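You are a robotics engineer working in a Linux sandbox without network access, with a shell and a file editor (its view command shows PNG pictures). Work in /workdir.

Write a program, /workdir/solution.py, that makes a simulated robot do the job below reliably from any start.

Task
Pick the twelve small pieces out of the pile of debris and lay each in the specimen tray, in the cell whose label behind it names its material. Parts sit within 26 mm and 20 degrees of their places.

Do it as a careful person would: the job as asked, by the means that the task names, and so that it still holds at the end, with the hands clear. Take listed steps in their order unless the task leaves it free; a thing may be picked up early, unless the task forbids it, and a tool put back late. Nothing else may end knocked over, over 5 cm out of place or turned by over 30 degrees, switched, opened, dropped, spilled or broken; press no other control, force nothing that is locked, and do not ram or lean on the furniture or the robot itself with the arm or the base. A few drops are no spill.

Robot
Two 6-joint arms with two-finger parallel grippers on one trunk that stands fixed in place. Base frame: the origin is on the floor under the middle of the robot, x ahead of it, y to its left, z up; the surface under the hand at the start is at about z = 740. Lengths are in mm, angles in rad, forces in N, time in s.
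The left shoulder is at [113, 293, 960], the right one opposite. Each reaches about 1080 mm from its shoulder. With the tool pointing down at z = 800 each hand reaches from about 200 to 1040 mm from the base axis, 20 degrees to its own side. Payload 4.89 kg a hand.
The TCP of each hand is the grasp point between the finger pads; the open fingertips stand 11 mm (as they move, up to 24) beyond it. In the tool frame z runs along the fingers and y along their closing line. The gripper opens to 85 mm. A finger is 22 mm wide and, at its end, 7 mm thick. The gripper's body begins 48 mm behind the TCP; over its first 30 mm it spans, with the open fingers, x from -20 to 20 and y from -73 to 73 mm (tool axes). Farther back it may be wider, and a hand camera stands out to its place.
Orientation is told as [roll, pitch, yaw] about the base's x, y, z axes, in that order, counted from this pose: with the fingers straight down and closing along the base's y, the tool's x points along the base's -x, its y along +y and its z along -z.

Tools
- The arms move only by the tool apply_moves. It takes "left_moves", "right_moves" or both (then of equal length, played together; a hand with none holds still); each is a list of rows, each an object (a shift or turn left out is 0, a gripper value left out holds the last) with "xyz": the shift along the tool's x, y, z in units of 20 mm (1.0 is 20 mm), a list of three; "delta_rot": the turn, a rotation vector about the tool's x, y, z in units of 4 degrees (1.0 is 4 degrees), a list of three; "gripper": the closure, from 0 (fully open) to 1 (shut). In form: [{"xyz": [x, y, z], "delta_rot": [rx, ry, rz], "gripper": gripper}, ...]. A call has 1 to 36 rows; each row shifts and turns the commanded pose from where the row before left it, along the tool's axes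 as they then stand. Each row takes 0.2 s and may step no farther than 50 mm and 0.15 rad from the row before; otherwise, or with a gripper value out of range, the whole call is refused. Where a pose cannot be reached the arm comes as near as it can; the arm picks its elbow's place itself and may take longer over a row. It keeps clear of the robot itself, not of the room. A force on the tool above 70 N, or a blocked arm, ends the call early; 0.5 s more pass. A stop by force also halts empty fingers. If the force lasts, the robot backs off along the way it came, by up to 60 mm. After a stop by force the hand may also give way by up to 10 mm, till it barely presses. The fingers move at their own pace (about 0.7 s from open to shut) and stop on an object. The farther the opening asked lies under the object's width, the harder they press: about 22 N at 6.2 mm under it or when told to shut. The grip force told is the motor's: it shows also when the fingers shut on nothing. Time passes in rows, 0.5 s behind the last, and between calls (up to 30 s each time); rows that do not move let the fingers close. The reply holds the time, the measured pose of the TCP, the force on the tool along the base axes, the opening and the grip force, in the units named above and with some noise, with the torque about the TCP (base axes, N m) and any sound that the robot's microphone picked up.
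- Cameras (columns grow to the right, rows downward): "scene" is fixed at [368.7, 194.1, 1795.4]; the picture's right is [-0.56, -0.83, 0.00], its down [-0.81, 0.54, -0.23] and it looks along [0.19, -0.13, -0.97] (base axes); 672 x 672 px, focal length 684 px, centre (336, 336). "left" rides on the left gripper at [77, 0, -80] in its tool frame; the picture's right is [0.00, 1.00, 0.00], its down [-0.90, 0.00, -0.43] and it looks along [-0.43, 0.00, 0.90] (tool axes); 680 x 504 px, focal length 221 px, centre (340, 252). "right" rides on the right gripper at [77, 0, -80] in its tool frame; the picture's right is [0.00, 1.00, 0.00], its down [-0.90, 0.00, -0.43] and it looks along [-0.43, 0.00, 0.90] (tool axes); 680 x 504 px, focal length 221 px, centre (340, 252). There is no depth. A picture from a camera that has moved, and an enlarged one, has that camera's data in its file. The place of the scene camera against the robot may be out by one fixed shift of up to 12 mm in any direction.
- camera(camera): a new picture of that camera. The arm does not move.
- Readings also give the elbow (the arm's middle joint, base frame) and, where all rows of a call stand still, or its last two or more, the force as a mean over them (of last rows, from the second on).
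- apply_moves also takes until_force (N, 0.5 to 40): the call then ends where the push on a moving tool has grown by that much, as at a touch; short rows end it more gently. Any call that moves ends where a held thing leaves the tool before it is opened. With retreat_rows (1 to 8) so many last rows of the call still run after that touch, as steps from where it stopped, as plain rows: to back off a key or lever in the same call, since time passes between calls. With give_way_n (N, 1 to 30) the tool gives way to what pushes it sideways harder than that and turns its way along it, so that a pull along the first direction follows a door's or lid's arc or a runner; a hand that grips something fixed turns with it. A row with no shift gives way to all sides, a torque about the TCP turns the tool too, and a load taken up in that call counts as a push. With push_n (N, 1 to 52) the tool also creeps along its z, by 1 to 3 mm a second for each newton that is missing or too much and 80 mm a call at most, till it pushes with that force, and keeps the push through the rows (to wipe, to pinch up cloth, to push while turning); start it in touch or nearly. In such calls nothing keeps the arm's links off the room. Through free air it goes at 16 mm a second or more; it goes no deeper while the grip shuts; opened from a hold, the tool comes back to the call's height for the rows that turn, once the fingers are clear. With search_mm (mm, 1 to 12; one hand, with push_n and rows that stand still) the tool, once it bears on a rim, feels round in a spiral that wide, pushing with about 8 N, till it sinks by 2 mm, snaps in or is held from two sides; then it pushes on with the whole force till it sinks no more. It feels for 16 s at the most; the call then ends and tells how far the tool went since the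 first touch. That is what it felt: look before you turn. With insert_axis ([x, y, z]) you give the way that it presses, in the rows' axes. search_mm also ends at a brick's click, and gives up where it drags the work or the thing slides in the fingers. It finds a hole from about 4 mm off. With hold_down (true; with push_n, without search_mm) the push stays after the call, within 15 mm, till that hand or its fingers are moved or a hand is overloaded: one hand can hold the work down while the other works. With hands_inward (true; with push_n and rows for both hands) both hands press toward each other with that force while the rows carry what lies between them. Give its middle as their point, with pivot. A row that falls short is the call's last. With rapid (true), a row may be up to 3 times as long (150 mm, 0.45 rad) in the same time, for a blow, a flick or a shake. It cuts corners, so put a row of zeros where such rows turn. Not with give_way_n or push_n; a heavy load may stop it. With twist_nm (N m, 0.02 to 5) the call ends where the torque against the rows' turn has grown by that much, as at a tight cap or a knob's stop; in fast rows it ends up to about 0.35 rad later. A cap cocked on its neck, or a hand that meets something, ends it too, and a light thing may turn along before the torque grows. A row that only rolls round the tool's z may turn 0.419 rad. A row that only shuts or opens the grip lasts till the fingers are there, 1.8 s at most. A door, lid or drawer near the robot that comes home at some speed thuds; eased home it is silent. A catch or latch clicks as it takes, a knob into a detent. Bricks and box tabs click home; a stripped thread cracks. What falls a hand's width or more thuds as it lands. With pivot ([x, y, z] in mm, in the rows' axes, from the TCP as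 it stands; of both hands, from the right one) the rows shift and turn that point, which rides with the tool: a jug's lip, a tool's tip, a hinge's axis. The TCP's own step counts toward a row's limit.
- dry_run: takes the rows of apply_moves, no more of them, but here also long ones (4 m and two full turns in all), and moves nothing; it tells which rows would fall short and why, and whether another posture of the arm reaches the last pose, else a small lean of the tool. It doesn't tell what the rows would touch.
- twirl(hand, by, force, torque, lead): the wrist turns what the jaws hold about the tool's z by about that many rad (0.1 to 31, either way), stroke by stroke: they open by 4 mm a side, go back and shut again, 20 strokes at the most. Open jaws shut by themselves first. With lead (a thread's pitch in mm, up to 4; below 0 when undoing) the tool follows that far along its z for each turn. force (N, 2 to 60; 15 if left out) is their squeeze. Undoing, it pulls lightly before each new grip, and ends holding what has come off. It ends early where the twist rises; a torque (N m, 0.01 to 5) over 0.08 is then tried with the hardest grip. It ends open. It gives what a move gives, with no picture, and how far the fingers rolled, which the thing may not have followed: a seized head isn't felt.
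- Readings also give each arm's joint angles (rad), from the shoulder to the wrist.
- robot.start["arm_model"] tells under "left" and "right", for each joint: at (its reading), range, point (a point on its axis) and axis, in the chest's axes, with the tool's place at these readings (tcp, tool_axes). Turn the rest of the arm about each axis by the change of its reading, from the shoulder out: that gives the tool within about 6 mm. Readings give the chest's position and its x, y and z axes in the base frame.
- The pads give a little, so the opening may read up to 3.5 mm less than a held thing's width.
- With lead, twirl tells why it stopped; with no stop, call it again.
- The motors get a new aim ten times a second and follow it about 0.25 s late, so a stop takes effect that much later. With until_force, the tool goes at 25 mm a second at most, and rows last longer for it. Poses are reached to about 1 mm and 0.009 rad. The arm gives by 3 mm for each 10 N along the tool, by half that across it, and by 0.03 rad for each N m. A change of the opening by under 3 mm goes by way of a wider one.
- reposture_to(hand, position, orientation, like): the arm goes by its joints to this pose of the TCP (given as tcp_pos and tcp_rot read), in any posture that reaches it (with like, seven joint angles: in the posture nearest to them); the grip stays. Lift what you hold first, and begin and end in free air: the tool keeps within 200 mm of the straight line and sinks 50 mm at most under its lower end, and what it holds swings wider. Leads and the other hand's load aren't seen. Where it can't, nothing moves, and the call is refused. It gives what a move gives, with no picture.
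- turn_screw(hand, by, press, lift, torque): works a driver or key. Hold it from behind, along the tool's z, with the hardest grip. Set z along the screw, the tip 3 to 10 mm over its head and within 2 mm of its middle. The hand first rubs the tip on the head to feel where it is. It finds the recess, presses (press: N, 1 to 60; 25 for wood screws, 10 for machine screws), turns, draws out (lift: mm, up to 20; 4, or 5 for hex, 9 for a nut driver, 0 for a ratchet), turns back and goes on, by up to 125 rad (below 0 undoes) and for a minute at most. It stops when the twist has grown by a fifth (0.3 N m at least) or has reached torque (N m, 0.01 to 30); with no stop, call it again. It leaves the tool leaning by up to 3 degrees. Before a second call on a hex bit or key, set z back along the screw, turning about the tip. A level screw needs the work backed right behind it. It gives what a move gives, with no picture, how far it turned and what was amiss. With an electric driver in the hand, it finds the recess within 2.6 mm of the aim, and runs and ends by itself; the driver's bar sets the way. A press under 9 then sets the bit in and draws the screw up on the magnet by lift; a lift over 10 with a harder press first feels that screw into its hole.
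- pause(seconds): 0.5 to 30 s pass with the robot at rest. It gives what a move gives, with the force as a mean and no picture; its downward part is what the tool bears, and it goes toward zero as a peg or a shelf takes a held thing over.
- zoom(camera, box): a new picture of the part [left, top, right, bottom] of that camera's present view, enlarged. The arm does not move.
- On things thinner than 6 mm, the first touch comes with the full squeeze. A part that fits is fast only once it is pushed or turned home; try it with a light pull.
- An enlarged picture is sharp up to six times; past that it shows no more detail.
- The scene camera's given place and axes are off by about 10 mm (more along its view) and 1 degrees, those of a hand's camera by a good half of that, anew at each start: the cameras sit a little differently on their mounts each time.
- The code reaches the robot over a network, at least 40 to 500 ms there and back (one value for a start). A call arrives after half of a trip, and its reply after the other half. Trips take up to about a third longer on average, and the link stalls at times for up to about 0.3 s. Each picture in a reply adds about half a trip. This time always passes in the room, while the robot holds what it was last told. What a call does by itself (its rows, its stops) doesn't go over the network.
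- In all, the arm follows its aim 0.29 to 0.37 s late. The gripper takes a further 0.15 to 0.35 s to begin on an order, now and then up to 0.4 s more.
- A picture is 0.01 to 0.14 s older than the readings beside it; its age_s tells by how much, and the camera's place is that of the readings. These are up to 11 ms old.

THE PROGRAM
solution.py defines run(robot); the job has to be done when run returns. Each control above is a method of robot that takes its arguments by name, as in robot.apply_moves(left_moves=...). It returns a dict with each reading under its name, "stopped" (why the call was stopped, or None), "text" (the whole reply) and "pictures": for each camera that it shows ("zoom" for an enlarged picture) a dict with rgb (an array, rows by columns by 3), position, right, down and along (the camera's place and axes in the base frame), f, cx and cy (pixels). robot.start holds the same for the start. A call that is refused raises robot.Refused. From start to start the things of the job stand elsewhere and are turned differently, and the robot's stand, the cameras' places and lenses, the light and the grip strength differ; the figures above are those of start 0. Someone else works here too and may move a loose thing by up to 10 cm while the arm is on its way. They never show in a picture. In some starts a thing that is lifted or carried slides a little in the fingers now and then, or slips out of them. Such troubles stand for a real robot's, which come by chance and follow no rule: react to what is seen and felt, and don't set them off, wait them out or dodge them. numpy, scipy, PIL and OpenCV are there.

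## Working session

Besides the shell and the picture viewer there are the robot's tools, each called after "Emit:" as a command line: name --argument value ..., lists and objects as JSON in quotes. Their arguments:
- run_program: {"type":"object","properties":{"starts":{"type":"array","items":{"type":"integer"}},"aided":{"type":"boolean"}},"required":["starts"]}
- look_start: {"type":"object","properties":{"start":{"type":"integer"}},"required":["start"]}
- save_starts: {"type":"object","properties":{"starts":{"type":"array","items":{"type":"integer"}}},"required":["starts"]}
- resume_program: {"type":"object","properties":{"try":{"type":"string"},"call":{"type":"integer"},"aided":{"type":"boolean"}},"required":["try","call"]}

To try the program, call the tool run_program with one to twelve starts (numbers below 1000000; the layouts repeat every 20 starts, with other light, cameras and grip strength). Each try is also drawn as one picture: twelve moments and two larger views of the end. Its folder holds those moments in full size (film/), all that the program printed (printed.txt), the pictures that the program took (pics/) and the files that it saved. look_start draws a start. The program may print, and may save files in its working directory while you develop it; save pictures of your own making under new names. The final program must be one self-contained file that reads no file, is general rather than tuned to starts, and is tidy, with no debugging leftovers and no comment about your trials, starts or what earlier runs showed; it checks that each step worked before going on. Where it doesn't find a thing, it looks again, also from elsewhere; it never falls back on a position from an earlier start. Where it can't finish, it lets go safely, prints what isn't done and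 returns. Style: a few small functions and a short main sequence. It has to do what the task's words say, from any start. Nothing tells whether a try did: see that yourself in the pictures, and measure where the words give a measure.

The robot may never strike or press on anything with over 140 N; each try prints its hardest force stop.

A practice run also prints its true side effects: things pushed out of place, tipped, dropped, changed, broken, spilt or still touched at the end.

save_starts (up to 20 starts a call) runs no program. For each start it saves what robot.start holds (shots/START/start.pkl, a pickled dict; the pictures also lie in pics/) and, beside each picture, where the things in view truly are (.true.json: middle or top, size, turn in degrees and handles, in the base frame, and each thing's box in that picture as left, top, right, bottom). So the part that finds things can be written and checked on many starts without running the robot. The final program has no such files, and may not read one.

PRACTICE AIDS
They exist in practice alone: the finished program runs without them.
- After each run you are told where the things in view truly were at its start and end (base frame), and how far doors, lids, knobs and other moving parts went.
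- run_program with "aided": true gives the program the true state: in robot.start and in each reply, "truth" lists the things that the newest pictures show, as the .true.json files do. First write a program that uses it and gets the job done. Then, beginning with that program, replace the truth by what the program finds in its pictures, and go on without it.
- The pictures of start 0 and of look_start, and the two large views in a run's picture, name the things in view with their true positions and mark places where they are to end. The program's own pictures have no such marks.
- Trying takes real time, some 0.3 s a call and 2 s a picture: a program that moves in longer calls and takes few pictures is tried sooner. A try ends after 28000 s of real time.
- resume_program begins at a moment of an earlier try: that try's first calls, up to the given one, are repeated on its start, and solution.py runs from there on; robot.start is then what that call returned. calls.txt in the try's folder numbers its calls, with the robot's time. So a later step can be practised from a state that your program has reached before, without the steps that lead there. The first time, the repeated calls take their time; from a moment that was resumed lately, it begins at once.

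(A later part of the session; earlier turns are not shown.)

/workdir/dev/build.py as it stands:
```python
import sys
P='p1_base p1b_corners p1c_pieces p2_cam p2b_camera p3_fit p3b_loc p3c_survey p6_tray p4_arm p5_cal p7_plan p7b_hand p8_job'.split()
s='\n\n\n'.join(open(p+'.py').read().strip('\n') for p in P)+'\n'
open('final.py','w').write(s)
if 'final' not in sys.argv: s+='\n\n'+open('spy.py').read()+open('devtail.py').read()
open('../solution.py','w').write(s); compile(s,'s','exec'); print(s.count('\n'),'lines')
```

```bash
cd /workdir/dev; cat > stats.py <<'EOF'
import sys,glob,re,numpy as np
np.set_printoptions(precision=1,suppress=True,linewidth=200)
for d in sorted(g for a in sys.argv[1:] for g in glob.glob('../runs/%s*'%a)):
    L=open(d+'/log.txt').read().split('\n'); E=[];cell=[];tab=[];hov=[];sl=[];regrip=0;low=[]
    for i,l in enumerate(L):
        if ' fit_tray ' in l and 'true [[' in l and int(l.split()[1])>36 and 'read_labels' in L[i+1]:
            v=[float(x) for x in re.findall(r'-?\d+\.?\d*',l)]
            if sum(int(x)>68 for x in L[i+1].split('[')[1].split(']')[0].split())>=3: E.append([v[1]-v[5],v[2]-v[6],v[4]-v[8]-90])
        if ' locate ' in l: (cell if 'exp True' in l else tab).append((float(l.split('-> ')[1].split()[0]),l.split()[3][:4]))
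        if 'hover' in l: hov.append([float(x) for x in l.split()[2:]])
        if ' lower ' in l: sl.append(float(l.split(']')[0].split()[-1]))
    E=np.array(E or [[0,0,0]])
    print(d[8:],'tray',len(E),np.median(E,0),abs(E-np.median(E,0)).max(0),'cell',sorted(cell)[:2],'table',sorted(tab)[:3],'hover',min(h[0] for h in hov),max(h[1] for h in hov),'slid',sum(s>3 for s in sl))
EOF
python stats.py 013 014; grep -h -B5 "## [0-9]* release" ../runs/014_start17/log.txt | grep -v "^--" | sed 's/stopped in row.*asked/TOUCH/' | awk '{ if ($1=="##") print; else {s=$0; sub(/.*\] \[.*\] F/,"F",s); print $1,$4,s}}' | cut -c1-80 | sed -n 31,60p; grep -h "until_force': 2.5" ../runs/014*/log.txt | grep -vc "None \[\]"; grep -h "until_force': 2.5" ../runs/014*/log.txt | wc -l
```

```text
013_start17 tray 1 [0. 0. 0.] [0. 0. 0.] cell [(0.02, 'FOAM'), (0.47, 'CONC')] table [(0.2, 'FOAM'), (0.21, 'FOAM'), (0.55, 'PINE')] hover 0.51 1.8 slid 0
013_start2 tray 1 [0. 0. 0.] [0. 0. 0.] cell [(0.49, 'PINE'), (0.51, 'CHIP')] table [(0.21, 'PINE'), (0.26, 'PINE'), (0.41, 'PINE')] hover 0.57 2.7 slid 2
013_start4 tray 1 [0. 0. 0.] [0. 0. 0.] cell [(0.5, 'PINE'), (0.5, 'PINE')] table [(0.52, 'PINE'), (0.61, 'CONC'), (0.62, 'TILE')] hover 0.56 4.0 slid 0
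013_start9 tray 1 [0. 0. 0.] [0. 0. 0.] cell [(0.51, 'PINE'), (0.51, 'PINE')] table [(0.59, 'TILE'), (0.61, 'BRIC'), (0.63, 'CHIP')] hover 0.49 2.5 slid 3
014_start10 tray 47 [-0.8  0.2 -0. ] [1.  0.2 0.1] cell [(0.46, 'CONC'), (0.47, 'CONC')] table [(0.53, 'PLAS'), (0.55, 'PINE'), (0.56, 'CONC')] hover 0.62 0.8 slid 0
014_start11 tray 49 [-0.3 -0.6 -0. ] [0.8 1.  0.1] cell [(0.52, 'CHIP'), (0.52, 'CONC')] table [(0.3, 'CONC'), (0.52, 'PINE'), (0.61, 'TILE')] hover 0.53 0.6 slid 0
014_start14 tray 48 [0.1 0.7 0.1] [0.4 0.7 0.2] cell [(0.48, 'ASPH'), (0.49, 'ASPH')] table [(0.56, 'PINE'), (0.57, 'TILE'), (0.59, 'CONC')] hover 0.51 0.6 slid 3
014_start17 tray 48 [-0.4 -0.2  0. ] [1.2 0.2 0.1] cell [(0.45, 'PINE'), (0.46, 'CONC')] table [(0.54, 'PINE'), (0.58, 'TILE'), (0.6, 'CHIP')] hover 0.49 0.6 slid 0
014_start6 tray 47 [-0.6  0.1  0. ] [1.3 0.2 0.1] cell [(0.5, 'CONC'), (0.5, 'CONC')] table [(0.55, 'PINE'), (0.58, 'CONC'), (0.63, 'STEE')] hover 0.6 0.4 slid 2
014_start8 tray 60 [ 0.1 -0.1  0. ] [0.9 0.4 0.2] cell [(0.5, 'PINE'), (0.51, 'ASPH')] table [(0.54, 'PINE'), (0.59, 'CONC'), (0.62, 'CHIP')] hover 0.57 0.5 slid 1
## 217 lower w 36.3 err [0.7 0.3 0.4] 0s
218 3 F [1.1, 0.4, 0.5] w 36.3 34.8 None []
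219 1 F [0.4, 0.1, -0.4] w 40.3 0.1 None []
220 11 F [0.2, 0.7, -0.1] w 40.5 0.1 None []
221 6 F [0.5, -0.5, 0.3] w 40.5 0.0 None []
## 221 release 40.3 0s
248 9 F [0.5, -0.4, 1.7] w 28.0 34.6 TOUCH; the commanded pose now lies on the r
## 248 lower w 28.0 err [-0.   0.6  0.2] 0s
249 1 F [-0.3, 0.3, 0.0] w 32.0 0.0 None []
250 10 F [-0.5, 0.5, -0.4] w 32.0 0.0 None []
251 5 F [-0.9, 0.8, 0.0] w 32.0 0.2 None []
## 251 release 32.0 0s
279 9 F [1.3, -0.2, 0.6] w 37.3 34.9 TOUCH; the commanded pose now lies on the r
## 279 lower w 37.3 err [ 1.1 -0.1  0.6] 0s
280 1 F [-0.4, -0.3, -0.1] w 42.2 0.1 None []
281 10 F [0.1, -0.4, -0.7] w 42.2 0.0 None []
282 6 F [-0.3, 0.3, -0.6] w 42.2 0.0 None []
## 282 release 41.3 0s
301 1 F [0.5, -0.1, -0.1] w 36.7 34.3 None []
302 3 F [0.7, 0.3, -0.2] w 36.7 34.6 None []
303 1 F [0.5, 0.0, -1.2] w 40.9 0.1 None []
304 11 F [-0.7, -0.3, 0.6] w 40.9 0.1 None []
305 5 F [0.0, 0.3, -0.7] w 40.9 0.0 None []
## 305 release 41.1 0s
## 335 lower w 39.0 err [0.2 1.1 0.8] 0s
336 3 F [-0.1, 0.3, 0.2] w 39.0 35.0 None []
337 1 F [0.5, -0.7, 0.1] w 43.7 0.0 None []
338 11 F [0.4, -0.8, -0.5] w 43.7 0.1 None []
339 5 F [0.0, -0.7, 0.0] w 43.7 0.0 None []
## 339 release 44.0 0s
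18
95
```

```bash
cd /workdir/dev; for s in 10 11 14 17 6 8; do echo $s; grep -B3 -A4 "until_force': 2.5.*stopped" ../runs/014_start$s/log.txt | grep -v "^--" | sed 's/stopped in row \([0-9]*\).*asked.*/TOUCH \1/' | awk '{ if ($1=="##") print; else {s=$0; sub(/.* t [0-9.]* /,"",s); sub(/\] \[.*\] F/,"] F",s); print $1,$4,s}}' | cut -c1-100 | head -24; done
```

```text
10
354 8 [706.4, -11.6, 775.8] F [-0.1, -0.5, 0.2] w 22.0 31.1 TOUCH 6
## 354 lower w 22.0 err [-0.3  0.3 -1.1] 0s
355 1 [705.9, -11.6, 775.9] F [-1.6, 0.5, 0.4] w 25.8 0.1 None []
356 10 [705.8, -11.1, 777.7] F [-1.2, 0.2, 0.9] w 25.8 0.0 TOUCH 3
357 1 [706.9, -11.0, 777.2] F [0.6, 0.2, 0.9] w 21.7 30.8 None []
358 3 [706.9, -11.2, 780.0] F [1.0, 0.7, -0.8] w 21.7 31.0 None []
359 1 [706.7, -10.9, 781.1] F [-1.7, 0.2, 0.6] w 26.2 0.0 None []
360 10 [707.2, -12.3, 805.3] F [1.5, 0.1, -0.1] w 26.2 0.1 None []
## 387 lower w 30.5 err [-0.1  0.4 -0.7] 0s
388 3 [697.3, -100.0, 776.3] F [0.4, 0.0, -0.5] w 30.5 31.4 None []
389 1 [697.4, -100.0, 776.6] F [0.1, -0.2, 0.1] w 38.3 0.3 None []
390 11 [697.3, -100.2, 777.9] F [-1.7, 0.8, 2.2] w 38.3 0.1 TOUCH 2
391 1 [697.2, -100.1, 777.0] F [0.5, -0.1, 2.7] w 30.5 30.8 None []
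392 3 [696.9, -100.3, 780.9] F [0.0, -0.1, -0.3] w 30.5 31.1 None []
393 1 [697.0, -100.2, 780.9] F [0.2, 0.4, 0.1] w 38.0 0.0 None []
394 11 [697.5, -100.2, 804.6] F [0.2, 0.3, -0.3] w 38.8 0.1 None []
11
115 9 [395.1, 33.0, 777.5] F [0.3, -0.5, 0.9] w 34.1 43.1 TOUCH 4
## 115 lower w 34.1 err [-0.5  0.2  1.4] 0s
116 1 [395.0, 33.0, 777.5] F [0.3, 0.4, 1.3] w 37.6 0.1 None []
117 10 [395.3, 33.2, 779.8] F [-1.3, 0.2, 6.3] w 37.6 0.1 TOUCH 2
118 1 [395.6, 33.4, 779.0] F [-0.7, -0.8, 5.6] w 34.0 41.3 None []
119 3 [395.3, 32.4, 781.3] F [0.2, 0.4, -0.6] w 34.0 41.6 None []
120 1 [395.3, 32.7, 781.4] F [-0.3, 1.6, 0.2] w 37.6 0.0 None []
121 11 [395.2, 32.4, 805.1] F [0.4, -0.5, -0.6] w 38.0 0.0 None []
149 8 [383.1, -34.9, 775.2] F [0.0, -1.4, 0.4] w 34.3 43.0 TOUCH 5
## 149 lower w 34.3 err [ 0.3 -0.7 -0.2] 0s
150 1 [383.0, -34.9, 775.0] F [1.7, 1.9, -1.0] w 37.9 0.0 None []
151 11 [382.9, -35.0, 777.4] F [-1.0, 2.5, 4.1] w 38.3 0.1 TOUCH 3
152 1 [382.8, -34.7, 776.6] F [0.4, 0.5, 2.5] w 34.1 40.9 None []
153 3 [383.0, -34.5, 779.5] F [-1.2, -0.3, -0.8] w 34.1 41.0 None []
154 1 [383.0, -34.0, 779.5] F [-0.4, 1.8, 0.2] w 38.5 0.1 None []
155 11 [381.9, -34.8, 803.8] F [0.0, 0.1, 0.4] w 38.9 0.1 None []
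358 9 [306.7, -17.4, 775.9] F [0.2, 0.1, 0.2] w 21.8 42.9 TOUCH 5
## 358 lower w 21.8 err [0.3 1.2 0.1] 0s
359 1 [306.5, -17.5, 775.8] F [-2.6, 2.0, 0.4] w 26.2 0.0 None []
360 11 [306.1, -17.9, 777.1] F [-0.6, -0.3, -0.2] w 26.2 0.1 TOUCH 3
361 1 [307.1, -18.0, 776.5] F [0.4, -1.1, 0.6] w 22.0 42.7 None []
362 3 [307.0, -18.0, 780.5] F [0.9, 1.1, -0.6] w 22.0 42.8 None []
363 1 [307.0, -18.0, 780.5] F [-0.6, 1.0, 0.1] w 25.6 0.1 None []
364 11 [306.9, -18.1, 804.7] F [-0.4, 0.3, 0.1] w 25.6 0.1 None []
14
51 8 [432.7, 218.0, 772.4] F [0.8, 0.3, -0.4] w 31.2 28.6 TOUCH 5
## 51 lower w 31.2 err [-0.4  0.2  0.4] 0s
52 1 [432.7, 217.9, 772.4] F [-0.5, -0.9, -0.9] w 35.7 0.0 None []
53 11 [432.7, 217.9, 773.8] F [-0.2, -0.4, 3.1] w 35.7 0.0 TOUCH 2
54 1 [432.7, 217.9, 773.4] F [-0.1, -0.6, 3.1] w 31.6 28.2 None []
55 3 [432.7, 218.0, 775.9] F [0.1, -0.3, 0.1] w 31.6 28.2 None []
56 1 [432.6, 217.8, 776.1] F [0.1, -0.2, -1.3] w 34.6 0.0 None []
57 1 [432.7, 217.8, 776.2] F [0.0, 0.0, -0.3] w 31.6 28.0 None []
179 9 [435.2, -50.7, 774.8] F [0.4, 0.6, 0.6] w 31.7 28.5 TOUCH 5
## 179 lower w 31.7 err [ 0.7 -0.2  0.7] 0s
180 1 [434.9, -50.3, 775.0] F [0.0, 1.5, 1.3] w 35.4 0.1 None []
181 11 [434.7, -50.1, 776.6] F [-0.4, 2.0, 4.2] w 35.4 0.1 TOUCH 2
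182 1 [435.5, -50.4, 776.5] F [-0.2, 1.1, 3.2] w 31.3 28.6 None []
183 3 [435.7, -50.1, 779.3] F [0.0, 0.0, -0.2] w 31.3 28.3 None []
184 1 [435.7, -50.1, 779.3] F [1.0, 0.1, 0.2] w 35.9 0.1 None []
185 11 [435.5, -50.4, 802.9] F [-0.7, -0.6, 0.8] w 35.9 0.0 None []
292 9 [352.7, 150.7, 778.0] F [-1.0, 1.0, 0.0] w 36.5 28.8 TOUCH 2
## 292 lower w 36.5 err [ 0.7 -0.5  4.1] 0s
293 1 [352.7, 150.7, 778.0] F [0.2, 0.7, -0.7] w 40.0 0.1 None []
294 11 [352.8, 150.2, 780.2] F [-1.5, 0.6, 7.7] w 40.5 0.0 TOUCH 2
295 1 [353.1, 150.0, 780.3] F [-0.3, 0.5, 7.5] w 36.9 28.3 None []
296 3 [353.4, 150.1, 781.4] F [0.7, 0.3, -0.3] w 36.9 29.0 None []
297 1 [353.3, 150.4, 782.2] F [-0.8, 0.2, 0.1] w 40.8 0.1 None []
298 11 [352.5, 151.1, 806.9] F [0.7, 0.3, -0.5] w 40.8 0.0 None []
17
51 8 [382.7, 217.3, 776.1] F [0.5, -0.3, 0.3] w 31.7 34.4 TOUCH 4
## 51 lower w 31.7 err [-0.1  0.   0.5] 0s
52 1 [382.7, 217.4, 776.0] F [-0.9, 1.1, -0.4] w 35.8 0.1 None []
53 11 [382.8, 217.2, 777.1] F [1.1, 0.6, 1.9] w 36.1 0.0 TOUCH 2
54 1 [382.7, 217.1, 776.7] F [0.0, 0.0, 4.0] w 31.5 33.4 None []
55 3 [383.0, 217.4, 779.4] F [-0.2, 0.8, -0.6] w 31.5 33.3 None []
56 1 [383.0, 217.4, 780.6] F [-0.1, -0.8, -0.3] w 35.6 0.0 None []
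57 10 [382.3, 217.0, 804.1] F [-0.4, 0.2, 0.5] w 35.6 0.0 None []
148 9 [383.0, 16.3, 775.8] F [0.3, 0.2, 1.5] w 34.1 35.1 TOUCH 5
## 148 lower w 34.1 err [-0.3 -0.1  0.3] 0s
149 1 [383.0, 16.3, 775.7] F [0.3, 1.3, -0.1] w 38.2 0.1 None []
150 10 [383.2, 16.1, 778.6] F [0.2, 0.0, 5.4] w 38.2 0.1 TOUCH 2
151 1 [382.8, 16.6, 777.3] F [-0.7, 0.7, 4.1] w 33.9 33.8 None []
152 3 [382.9, 16.6, 779.3] F [-0.4, 0.1, -0.7] w 33.9 33.9 None []
153 1 [382.9, 16.5, 779.3] F [0.8, -0.5, -0.5] w 37.8 0.0 None []
154 11 [382.7, 16.8, 804.2] F [-0.3, 0.7, 0.3] w 38.1 0.0 None []
6
149 8 [732.5, -84.0, 775.0] F [1.0, 0.1, 0.2] w 33.7 29.4 TOUCH 6
## 149 lower w 33.7 err [-0.7 -0.5 -0.3] 0s
150 1 [732.6, -83.9, 775.0] F [1.1, -0.4, 0.5] w 37.3 0.1 None []
151 10 [732.5, -84.0, 776.5] F [-1.6, 0.6, 3.4] w 37.3 0.1 TOUCH 2
152 1 [732.3, -83.2, 776.3] F [-0.3, -0.6, 3.5] w 33.9 28.7 None []
153 3 [733.1, -83.7, 779.2] F [0.0, -0.2, -0.4] w 33.9 27.6 None []
154 1 [733.1, -83.5, 779.3] F [0.2, 0.6, -0.6] w 37.5 0.0 None []
155 10 [734.7, -83.6, 802.2] F [0.2, -0.1, 0.1] w 37.5 0.1 None []
8
51 8 [433.4, 168.1, 775.3] F [0.1, -0.3, 1.0] w 31.1 37.4 TOUCH 5
## 51 lower w 31.1 err [ 0.3  0.3 -0.1] 0s
52 1 [432.6, 167.7, 775.3] F [-0.5, 0.0, -0.4] w 35.4 0.1 None []
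53 11 [432.8, 167.6, 777.1] F [-0.9, -2.0, 3.5] w 35.5 0.1 TOUCH 2
54 1 [433.0, 167.9, 776.6] F [-0.1, -0.4, 1.5] w 32.0 37.8 None []
55 3 [433.0, 168.0, 779.6] F [-0.8, 0.2, 0.0] w 32.0 38.1 None []
56 1 [433.0, 167.9, 779.6] F [0.3, 0.6, 0.7] w 36.5 0.1 None []
57 10 [432.8, 167.9, 803.0] F [-0.2, 0.5, -0.4] w 36.5 0.1 None []
126 9 [433.7, -33.0, 775.3] F [-0.3, -0.2, 0.5] w 33.9 37.9 TOUCH 5
## 126 lower w 33.9 err [0.9 0.6 0.4] 0s
127 1 [433.8, -33.1, 775.2] F [-0.4, -0.4, -0.7] w 37.2 0.0 None []
128 11 [433.7, -32.9, 777.6] F [-2.0, -0.8, 5.2] w 37.2 0.0 TOUCH 2
129 1 [433.9, -32.7, 776.8] F [-0.6, -0.3, 3.1] w 33.9 38.2 None []
130 3 [434.1, -32.5, 778.9] F [0.3, 0.3, -0.3] w 33.9 37.5 None []
131 1 [433.3, -33.1, 780.2] F [0.6, -1.9, 0.1] w 37.7 0.2 None []
132 11 [433.4, -33.2, 803.2] F [-0.8, -0.1, 0.2] w 37.7 0.0 None []
159 8 [432.1, -100.2, 774.1] F [0.3, 0.0, -0.1] w 31.6 37.1 TOUCH 4
## 159 lower w 31.6 err [-0.2  0.4  0.1] 0s
160 1 [432.0, -100.3, 774.6] F [0.4, -0.4, 1.8] w 35.3 0.0 None []
161 11 [432.3, -100.2, 775.7] F [-1.1, -1.0, 2.4] w 35.3 0.1 TOUCH 2
162 1 [432.3, -100.2, 775.3] F [-0.7, -0.4, 2.8] w 31.6 38.1 None []
163 3 [432.2, -100.1, 778.4] F [-0.1, -0.5, -0.1] w 31.6 38.3 None []
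164 1 [432.2, -100.1, 778.4] F [0.0, 0.4, 0.3] w 36.0 0.2 None []
165 10 [431.7, -100.8, 802.7] F [-0.6, -0.3, 0.4] w 36.0 0.1 None []
```

```bash
cd /workdir/dev; sed -n 48,58p ../runs/014_start17/calls.txt; grep -E "^5[0-4] " ../runs/014_start17/log.txt | cut -c1-330
cat > exp4.py <<'EOF'


def run(robot):
    out=open('log.txt','w')
    def say(tag,r): print(tag,r['t'],r['left_tcp_pos'],r['left_tcp_rot'],r['left_ft_force'],r['left_wrist_torque'],r['left_grip_width'],r['left_grasp_force'],(r.get('stopped') or '')[:30],file=out,flush=True)
    say('start',robot.start)
    still=[{'xyz':[0,0,0]}]*4
    say('still',robot.apply_moves(left_moves=still))
    for k in range(2):
        r=robot.zoom(camera='left',box=[230,200,450,363]); cv2.imwrite('z%d.png'%k,r['pictures']['zoom']['rgb'][:,:,::-1])
        for i in range(5): say('up',robot.apply_moves(left_moves=[{'xyz':[0,0,-0.05]}]+still))
        r=robot.zoom(camera='left',box=[230,200,450,363]); cv2.imwrite('y%d.png'%k,r['pictures']['zoom']['rgb'][:,:,::-1])
        print([(t['name'],t['centre'],t['yaw'],t['tilt']) for t in r['truth'] if t['name'][:4] in('bric','spec')],file=out)
        for i in range(5): say('down',robot.apply_moves(left_moves=[{'xyz':[0,0,0.05]}]+still))
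    for k in range(3):
        say('guard',robot.apply_moves(left_moves=[{'xyz':[0,0,-0.15]}]*2+still[:2],until_force=2.5))
        say('still',robot.apply_moves(left_moves=still))
        say('back',robot.apply_moves(left_moves=[{'xyz':[0,0,0.15]}]*2+still[:2],until_force=5))
EOF
python build.py final; cat exp4.py >> ../solution.py
```

```text
48 110.5 s zoom
49 113.0 s apply_moves
50 116.7 s apply_moves
51 118.2 s apply_moves
52 119.5 s apply_moves
53 120.6 s apply_moves
54 122.3 s apply_moves
55 123.6 s apply_moves
56 125.0 s apply_moves
57 127.7 s apply_moves
58 129.4 s apply_moves
50 apply_moves left 15 {'until_force': 5} t 116.7 [382.9, 216.7, 779.3] [0.002, -0.005, -0.003] F [-0.5, 0.3, -1.6] w 31.7 34.0 None []
51 apply_moves left 8 {'until_force': 3} t 118.2 [382.7, 217.3, 776.1] [0.002, -0.005, -0.005] F [0.5, -0.3, 0.3] w 31.7 34.4 stopped in row 4 (left hand): the force on the tool changed by as much as was asked; the commanded pose now lies on the row's line, as far along as the tool got []
52 apply_moves left 1 {} t 119.5 [382.7, 217.4, 776.0] [-0.003, 0.002, -0.005] F [-0.9, 1.1, -0.4] w 35.8 0.1 None []
53 apply_moves left 11 {'until_force': 2.5} t 120.6 [382.8, 217.2, 777.1] [-0.003, 0.0, -0.005] F [1.1, 0.6, 1.9] w 36.1 0.0 stopped in row 2 (left hand): the force on the tool changed by as much as was asked; the commanded pose now lies on the row's line, as far along as the tool got []
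54 apply_moves left 1 {} t 122.3 [382.7, 217.1, 776.7] [-0.003, 0.002, -0.005] F [0.0, 0.0, 4.0] w 31.5 33.4 None []
1081 lines
```

Emit:
resume_program --try "014_start17" --call 52 --aided true

```text
start 17: the program ran to its end; ended at 169 s after 34 calls; force stops 0; side effects: specimen tray is still touched; picture: runs/015_start17/film.png
truly, at the start (base frame, mm): brick lump middle [470.0, -306.0, 764.0], turned 151.0 degrees; concrete lump middle [335.0, 542.0, 755.0], turned -88.0 degrees; asphalt lump middle [276.0, -370.0, 753.0], turned -145.0 degrees; tile shard middle [499.0, 136.0, 749.0], turned 1.0 degrees; plaster chunk middle [536.0, -17.0, 752.0], turned -164.0 degrees; insulation chunk middle [277.0, 315.0, 756.0], turned -5.0 degrees; pine stub middle [500.0, 347.0, 764.0], turned 162.0 degrees; chipboard corner middle [296.0, -211.0, 749.0], turned 165.0 degrees; waste pipe ring middle [512.0, 50.0, 752.0], turned -11.0 degrees; copper elbow middle [478.0, -112.0, 751.0], turned -99.0 degrees; brass fitting middle [576.0, -104.0, 754.0], turned -128.0 degrees; rusty nut middle [268.0, 518.0, 749.0], turned -53.0 degrees; old slat middle [705.0, 347.0, 788.0], turned -144.0 degrees; long pine slat middle [674.0, 345.0, 773.0], turned -42.0 degrees; old slat middle [714.0, 367.0, 773.0], turned -51.0 degrees; plywood slab middle [692.0, 377.0, 758.0], turned -96.0 degrees
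truly, at the end (base frame, mm): brick lump middle [383.0, 217.0, 763.0], turned 0.0 degrees; asphalt lump middle [276.0, -370.0, 753.0], turned -145.0 degrees; tile shard middle [499.0, 136.0, 749.0], turned 1.0 degrees; plaster chunk middle [536.0, -17.0, 752.0], turned -164.0 degrees; insulation chunk middle [277.0, 315.0, 756.0], turned -5.0 degrees; pine stub middle [500.0, 347.0, 764.0], turned 162.0 degrees; chipboard corner middle [296.0, -211.0, 749.0], turned 165.0 degrees; waste pipe ring middle [512.0, 50.0, 752.0], turned -11.0 degrees; copper elbow middle [478.0, -112.0, 751.0], turned -99.0 degrees; brass fitting middle [576.0, -104.0, 754.0], turned -128.0 degrees; rusty nut middle [268.0, 518.0, 749.0], turned -53.0 degrees; specimen tray middle [349.0, 50.0, 752.0], turned -90.0 degrees; plasterboard slab middle [464.0, 394.0, 746.0], turned -6.0 degrees; long pine slat middle [616.0, 170.0, 749.0], turned -87.0 degrees; hardboard slab middle [641.0, 210.0, 761.0], turned -119.0 degrees; plastic moulding middle [667.0, 158.0, 755.0], turned -83.0 degrees
```

```bash
cd /workdir/dev; python build.py; ls -d ../runs/015*; cat ../runs/015*/log.txt; python -c "
import cv2,glob,numpy as np
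d=glob.glob('../runs/015*')[0]
cv2.imwrite('a.png',np.hstack([cv2.imread(d+'/%s.png'%n) for n in('z0','y0')]))"
```

```text
1139 lines
../runs/015_start17
start 118.6 [382.9, 217.2, 775.5] [0.003, -0.002, -0.005] [0.4, 0.0, -0.5] [0.03, 0.01, 0.02] 35.7 0.1 
still 120.1 [382.9, 217.2, 775.5] [0.003, -0.002, -0.005] [-0.4, 1.0, -0.6] [0.04, 0.02, 0.01] 35.7 0.0 
up 122.0 [382.9, 217.3, 775.7] [0.003, 0.0, -0.005] [0.2, -0.5, -2.9] [-0.04, -0.02, 0.04] 35.7 0.1 
up 123.7 [382.9, 217.4, 777.8] [0.003, -0.002, -0.005] [-1.1, 0.9, 0.4] [0.02, -0.03, 0.0] 36.4 0.1 
up 125.4 [382.7, 217.2, 778.8] [0.003, -0.002, -0.005] [-0.4, 0.3, 0.0] [0.03, 0.03, -0.04] 36.4 0.2 
up 127.2 [382.9, 217.4, 779.5] [0.003, -0.002, -0.005] [0.0, 0.6, 0.6] [0.02, 0.0, 0.01] 36.4 0.1 
up 128.9 [382.9, 217.4, 780.7] [0.003, -0.002, -0.005] [-0.7, 0.2, -0.6] [-0.02, -0.02, -0.01] 36.4 0.1 
[('brick lump', [383.0, 217.0, 763.0], 0.0, 0), ('specimen tray', [349.0, 50.0, 752.0], -90.0, 0)]
down 130.8 [382.8, 217.4, 779.8] [0.003, -0.002, -0.005] [-0.6, 0.2, 0.1] [-0.02, 0.0, -0.01] 36.4 0.2 
down 132.5 [383.0, 217.5, 778.9] [0.003, -0.002, -0.005] [0.4, -0.4, 0.1] [0.02, -0.02, 0.02] 36.4 0.2 
down 134.2 [382.9, 217.5, 777.7] [0.003, -0.002, -0.005] [-0.6, 0.2, -0.4] [-0.01, 0.03, 0.02] 36.4 0.1 
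down 135.9 [383.0, 217.6, 777.4] [0.002, -0.002, -0.005] [-0.3, 0.5, 3.4] [0.0, 0.01, -0.03] 35.9 0.0 
down 137.6 [383.1, 217.6, 777.2] [0.002, -0.003, -0.005] [-1.3, 0.5, 5.6] [-0.02, -0.02, -0.04] 35.9 0.1 
up 139.5 [383.1, 217.6, 777.2] [0.002, -0.003, -0.005] [0.0, -0.3, 3.3] [0.01, -0.04, 0.03] 35.9 0.0 
up 141.2 [383.1, 217.6, 777.2] [0.002, -0.002, -0.005] [0.2, -0.4, -0.5] [-0.04, -0.05, -0.02] 35.9 0.1 
up 142.9 [383.1, 217.5, 778.2] [0.003, -0.002, -0.005] [-0.4, 0.2, 1.2] [0.01, -0.03, 0.02] 36.3 0.0 
up 144.6 [383.2, 217.3, 779.3] [0.003, -0.002, -0.005] [0.3, -0.3, 0.7] [0.03, 0.03, 0.01] 36.3 0.1 
up 146.3 [383.0, 217.6, 780.3] [0.003, -0.002, -0.005] [0.3, -0.2, -0.7] [0.03, -0.02, -0.04] 36.3 0.1 
[('brick lump', [383.0, 217.0, 763.0], 0.0, 0), ('specimen tray', [349.0, 50.0, 752.0], -90.0, 0)]
down 148.2 [383.0, 217.6, 780.3] [0.003, -0.002, -0.005] [0.3, -0.3, -0.4] [0.0, 0.0, 0.01] 36.3 0.0 
down 150.0 [383.4, 217.3, 779.0] [0.003, -0.002, -0.005] [-0.2, -0.1, 0.6] [0.02, 0.02, -0.02] 36.3 0.1 
down 151.7 [383.2, 217.4, 777.8] [0.002, -0.002, -0.005] [-0.4, 1.5, 1.8] [0.01, -0.03, 0.02] 36.1 0.1 
down 153.4 [382.9, 217.3, 777.7] [0.002, -0.003, -0.003] [1.9, 2.8, 2.8] [-0.01, -0.06, 0.02] 36.1 0.0 
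down 155.1 [383.0, 217.4, 777.3] [0.002, -0.003, -0.003] [-1.5, 1.8, 4.3] [-0.06, -0.04, 0.01] 36.1 0.1 
guard 156.6 [383.0, 217.4, 781.2] [0.003, -0.002, -0.005] [0.6, -0.2, -0.7] [0.01, -0.02, 0.0] 36.5 0.0 
still 158.1 [383.0, 217.4, 781.2] [0.003, -0.002, -0.005] [0.0, 0.6, 0.2] [0.01, 0.03, 0.0] 36.5 0.1 
back 159.5 [383.2, 217.4, 776.9] [0.003, -0.002, -0.005] [0.0, -0.1, 0.5] [0.03, 0.01, 0.02] 35.8 0.0 stopped in row 4 (left hand): 
guard 161.0 [383.1, 217.3, 782.8] [0.003, -0.002, -0.005] [-0.8, 0.3, 0.0] [0.03, -0.01, 0.02] 36.4 0.2 
still 162.6 [383.1, 217.3, 782.8] [0.003, -0.002, -0.005] [-1.7, 0.5, 0.1] [0.0, 0.01, 0.0] 36.4 0.0 
back 164.0 [383.1, 217.4, 777.5] [0.003, -0.002, -0.005] [0.7, -0.2, 0.0] [0.0, 0.01, 0.0] 36.1 0.0 stopped in row 4 (left hand): 
guard 165.5 [383.2, 217.6, 783.6] [0.003, -0.002, -0.005] [1.5, 0.7, 1.4] [0.01, 0.0, -0.05] 36.3 0.2 
still 167.0 [383.2, 217.6, 783.6] [0.003, -0.002, -0.005] [-0.6, -0.4, 0.6] [-0.03, -0.01, 0.0] 36.3 0.1 
back 168.5 [383.1, 217.5, 777.7] [0.003, -0.002, -0.005] [-0.2, 0.5, 0.2] [0.04, -0.01, 0.03] 36.3 0.0 
```

```bash
cd /workdir/dev; cat > t_rel.py <<'EOF'
import glob,re,numpy as np
R=[]
for d in sorted(glob.glob('../runs/01[34]*')):
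    L=[l for l in open(d+'/log.txt') if 'apply_moves' in l or ' lower ' in l or ' release ' in l or ' plan ' in l]
    def P(l):
        m=re.search(r't [\d.]+ \[(.*?)\] \[(.*?)\] F \[(.*?)\] w ([\d.]+) ([\d.]+)',l); return [np.array(eval(m[i])) for i in range(1,6)]
    for i,l in enumerate(L):
        if ' plan ' in l: name=l.split()[3]; 
        if ' lower ' in l:
            j=next(k for k in range(i,len(L)) if ' release ' in L[k]); cmd=float(L[j].split()[3]); free=P(L[j-1])[3]
            for k in range(i+1,j):
                if 'apply_moves' in L[k] and L[k].split()[3]=='1' and P(L[k])[4]<2:
                    p,r,F,w,_=P(L[k]); lean=np.hypot(*r[:2]); h=764-(p[2]-(24-((w-15)/19.4)**2)*np.cos(lean))
                    h=(h+11*np.sin(lean))/np.cos(lean)
                    yaw=(np.degrees(r[2])+45)%90-45
                    if abs(yaw)<4: R.append((h,float(w),cmd,float(free),np.degrees(lean),name,'stopped' in L[k+1],d[8:],np.degrees(r[2])))
                    if d[8:11]=='013': break
for r in sorted(R):
    if r[1]>34.5 and r[0]>3: print('h %.1f w %.1f cmd %.1f d %.1f lean %.0f %s'%(r[0],r[1],r[2],r[1]-r[2],r[4],r[5][:4]),'STOP' if r[6] else '',r[7][2:].replace('_start','/'),'%.0f'%r[8],end=' | ')
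EOF
python t_rel.py | fold -w 4000
```

```text
h 3.4 w 43.9 cmd 44.0 d -0.1 lean 15 PLAS  4/10 0 | h 3.6 w 41.1 cmd 40.8 d 0.3 lean 0 CHIP  4/6 0 | h 3.8 w 38.1 cmd 38.2 d -0.1 lean 15 TILE  4/10 -0 | h 4.0 w 40.8 cmd 40.5 d 0.3 lean 0 CHIP  4/14 0 | h 4.1 w 40.9 cmd 41.1 d -0.2 lean 15 CHIP  4/17 0 | h 4.9 w 40.9 cmd 41.1 d -0.2 lean 0 CHIP  4/10 180 | h 5.0 w 41.1 cmd 40.8 d 0.3 lean 0 CHIP  4/8 -0 | h 5.3 w 37.3 cmd 37.8 d -0.5 lean 0 BRIC  3/4 180 | h 5.6 w 38.7 cmd 38.7 d 0.0 lean 0 CONC  4/6 -0 | h 5.6 w 38.0 cmd 38.1 d -0.1 lean 0 ASPH  4/6 -0 | h 6.3 w 35.6 cmd 35.8 d -0.2 lean 0 BRIC  4/17 -0 | h 6.5 w 42.6 cmd 42.4 d 0.2 lean 30 CHIP  3/2 -0 | h 6.5 w 37.7 cmd 37.9 d -0.2 lean 0 TILE  4/8 -0 | h 6.8 w 38.5 cmd 38.6 d -0.1 lean 0 BRAS  4/11 -0 | h 6.8 w 35.7 cmd 35.8 d -0.1 lean 0 BRIC  4/14 0 | h 6.8 w 35.2 cmd 35.5 d -0.3 lean 0 PLAS  4/17 -0 | h 6.9 w 40.7 cmd 40.6 d 0.1 lean 15 BRAS  3/4 -0 | h 7.1 w 38.5 cmd 38.3 d 0.2 lean 0 TILE  4/11 0 | h 7.2 w 36.5 cmd 35.8 d 0.7 lean 0 BRIC  4/8 -0 | h 7.2 w 39.1 cmd 39.0 d 0.1 lean 0 CONC  4/10 -0 | h 7.2 w 37.9 cmd 38.0 d -0.1 lean 0 ASPH  4/10 0 | h 7.3 w 40.0 cmd 40.3 d -0.3 lean 15 FOAM  4/10 -0 | h 7.3 w 37.8 cmd 38.1 d -0.3 lean 0 TILE  4/17 0 | h 7.5 w 37.5 cmd 37.7 d -0.2 lean 1 TILE  4/6 0 | h 7.5 w 37.6 cmd 38.0 d -0.4 lean 0 ASPH  4/8 0 | h 7.5 w 35.9 cmd 35.7 d 0.2 lean 0 PLAS  4/14 -180 | h 7.8 w 39.1 cmd 38.6 d 0.5 lean 30 CHIP  3/9 -0 | h 7.8 w 39.1 cmd 38.8 d 0.3 lean 0 FOAM  3/2 0 | h 7.9 w 37.4 cmd 38.2 d -0.8 lean 15 TILE  4/10 -0 | h 8.0 w 38.0 cmd 38.6 d -0.6 lean 15 BRAS  4/10 0 | h 8.4 w 40.0 cmd 40.5 d -0.5 lean 0 CHIP STOP 4/14 0 | h 8.4 w 38.4 cmd 38.6 d -0.2 lean 15 BRAS  3/9 0 | h 8.5 w 37.8 cmd 38.7 d -0.9 lean 0 CONC  4/6 -0 | h 8.5 w 40.1 cmd 41.1 d -1.0 lean 15 CHIP  4/17 0 | h 8.5 w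 36.0 cmd 35.6 d 0.4 lean 0 PLAS  4/8 0 | h 8.7 w 40.3 cmd 40.7 d -0.4 lean 15 CHIP  4/11 -0 | h 8.7 w 38.5 cmd 38.5 d 0.0 lean 15 TILE  3/9 0 | h 8.7 w 37.3 cmd 38.0 d -0.7 lean 15 ASPH  4/14 -180 | h 8.8 w 38.7 cmd 38.6 d 0.1 lean 0 BRAS  4/6 0 | h 8.9 w 37.6 cmd 38.1 d -0.5 lean 30 ASPH  4/11 0 | h 9.1 w 38.5 cmd 38.9 d -0.4 lean 15 CONC  4/14 0 | h 9.2 w 39.1 cmd 40.8 d -1.7 lean 0 CHIP  4/8 -0 | h 9.3 w 37.8 cmd 38.9 d -1.1 lean 0 CHIP  3/4 0 | h 9.3 w 38.7 cmd 41.1 d -2.4 lean 0 CHIP  4/10 180 | h 9.4 w 38.0 cmd 38.6 d -0.6 lean 15 BRAS  4/14 0 | h 9.5 w 40.2 cmd 40.3 d -0.1 lean 30 FOAM  4/14 -0 | h 9.9 w 37.3 cmd 38.1 d -0.8 lean 0 ASPH  4/6 -0 | h 10.0 w 40.4 cmd 40.3 d 0.1 lean 0 FOAM  4/11 -0 | h 10.1 w 39.7 cmd 37.7 d 2.0 lean 0 PLAS  3/9 0 | h 10.2 w 40.7 cmd 40.3 d 0.4 lean 15 FOAM  4/6 180 | h 10.2 w 40.3 cmd 40.3 d 0.0 lean 30 FOAM  4/17 0 | h 10.3 w 37.5 cmd 37.8 d -0.3 lean 0 BRIC  3/9 -180 | h 10.3 w 36.9 cmd 37.5 d -0.6 lean 0 PLAS  3/17 -0 | h 10.5 w 35.6 cmd 35.8 d -0.2 lean 0 BRIC  4/11 0 | h 10.5 w 37.2 cmd 37.8 d -0.6 lean 0 TILE  4/14 -0 | h 10.6 w 35.6 cmd 38.5 d -2.9 lean 0 CONC  3/4 0 | h 10.6 w 35.4 cmd 35.8 d -0.4 lean 0 BRIC  4/6 0 | h 10.6 w 35.8 cmd 35.5 d 0.3 lean 0 PLAS  4/11 0 | h 10.8 w 38.0 cmd 38.7 d -0.7 lean 15 CONC  4/11 -0 | h 10.8 w 38.5 cmd 38.6 d -0.1 lean 0 BRAS STOP 4/11 -0 | h 10.9 w 35.8 cmd 35.8 d 0.0 lean 0 BRIC STOP 4/17 -0 | h 10.9 w 34.6 cmd 35.8 d -1.2 lean 0 BRIC  4/14 0 | h 10.9 w 37.9 cmd 38.0 d -0.1 lean 30 ASPH  4/17 180 | h 10.9 w 38.2 cmd 38.1 d 0.1 lean 0 TILE STOP 4/17 0 | h 10.9 w 40.5 cmd 40.3 d 0.2 lean 30 FOAM  4/8 -0 | h 11.0 w 38.3 cmd 38.6 d -0.3 lean 15 BRAS  4/8 0 | h 11.0 w 34.8 cmd 35.5 d -0.7 lean 0 PLAS  4/17 -0 | h 11.1 w 38.3 cmd 38.9 d -0.6 lean 15 CONC  4/8 0 | h 11.1 w 36.7 cmd 37.8 d -1.1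 lean 0 BRIC  3/17 -0 | h 11.3 w 35.3 cmd 35.5 d -0.2 lean 15 PLAS  4/10 0 | h 11.4 w 38.0 cmd 37.8 d 0.2 lean 0 BRIC  3/2 -0 | h 11.4 w 38.6 cmd 38.9 d -0.3 lean 15 CONC  3/17 0 | h 11.4 w 38.7 cmd 38.6 d 0.1 lean 30 ASPH  3/2 0 | h 11.4 w 38.4 cmd 38.6 d -0.2 lean 1 TILE  3/17 -0 | h 11.5 w 37.8 cmd 39.0 d -1.2 lean 0 CONC  4/10 -0 | h 11.5 w 37.7 cmd 38.7 d -1.0 lean 0 TILE  3/4 -0 | h 11.5 w 37.2 cmd 38.0 d -0.8 lean 0 ASPH  4/10 0 | h 11
.5 w 37.2 cmd 37.9 d -0.7 lean 0 TILE STOP 4/8 -0 | h 11.6 w 35.0 cmd 35.5 d -0.5 lean 15 PLAS  4/6 0 | h 11.6 w 35.4 cmd 35.8 d -0.4 lean 0 BRIC STOP 4/8 -0 | h 11.6 w 39.5 cmd 40.3 d -0.8 lean 15 FOAM  4/10 -0 | h 11.6 w 37.9 cmd 38.3 d -0.4 lean 0 TILE STOP 4/11 0 | h 11.6 w 35.8 cmd 35.8 d 0.0 lean 15 BRIC  4/10 -0 | h 11.7 w 38.3 cmd 38.8 d -0.5 lean 15 CONC  4/17 0 | h 11.7 w 37.3 cmd 37.7 d -0.4 lean 0 TILE STOP 4/6 0 | h 11.8 w 38.6 cmd 38.7 d -0.1 lean 15 CONC  3/9 -0 | h 11.8 w 37.2 cmd 38.2 d -1.0 lean 15 TILE  4/10 -0 | h 11.9 w 35.4 cmd 35.7 d -0.3 lean 0 PLAS STOP 4/14 -180 | h 12.0 w 38.0 cmd 38.8 d -0.8 lean 30 FOAM  3/9 0 | h 12.2 w 37.1 cmd 38.0 d -0.9 lean 0 ASPH  4/8 0 | h 12.3 w 35.3 cmd 35.6 d -0.3 lean 0 PLAS STOP 4/8 0 | h 12.4 w 37.8 cmd 37.5 d 0.3 lean 0 PLAS  3/2 -1 | h 12.4 w 38.3 cmd 38.6 d -0.3 lean 15 BRAS STOP 4/10 0 | h 12.7 w 37.8 cmd 38.7 d -0.9 lean 0 CONC  4/6 -0 | h 12.7 w 39.8 cmd 37.5 d 2.3 lean 0 PLAS  3/4 0 | h 12.9 w 38.1 cmd 38.7 d -0.6 lean 15 CONC  3/2 -0 | h 13.4 w 38.6 cmd 38.7 d -0.1 lean 30 ASPH  3/17 -180 | h 13.4 w 37.6 cmd 38.1 d -0.5 lean 30 ASPH STOP 4/11 0 | h 13.5 w 38.0 cmd 38.8 d -0.8 lean 0 TILE  3/2 0 | h 13.5 w 38.3 cmd 38.6 d -0.3 lean 15 BRAS STOP 4/14 0 | h 14.0 w 38.3 cmd 38.5 d -0.2 lean 30 ASPH  3/9 0 | h 14.5 w 35.7 cmd 35.8 d -0.1 lean 0 BRIC STOP 4/14 0 | h 14.6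 w 38.5 cmd 38.6 d -0.1 lean 15 BRAS  3/2 -0 | h 14.7 w 38.5 cmd 39.0 d -0.5 lean 30 ASPH  3/4 180 | h 15.5 w 37.2 cmd 38.8 d -1.6 lean 30 FOAM  3/17 0 | h 17.0 w 37.6 cmd 38.8 d -1.2 lean 30 FOAM  3/4 -0 | h 19.2 w 58.4 cmd 57.9 d 0.5 lean 30 PINE  3/2 -90 | h 19.8 w 42.2 cmd 41.3 d 0.9 lean 15 CHIP  4/17 90 | h 21.4 w 36.4 cmd 36.0 d 0.4 lean 30 STEE  3/2 0 | h 22.9 w 36.2 cmd 36.0 d 0.2 lean 30 STEE  3/9 0 | h 24.0 w 40.5 cmd 41.1 d -0.6 lean 30 CHIP  4/14 90 | h 24.9 w 40.5 cmd 40.3 d 0.2 lean 30 FOAM  4/11 -90 | 
```

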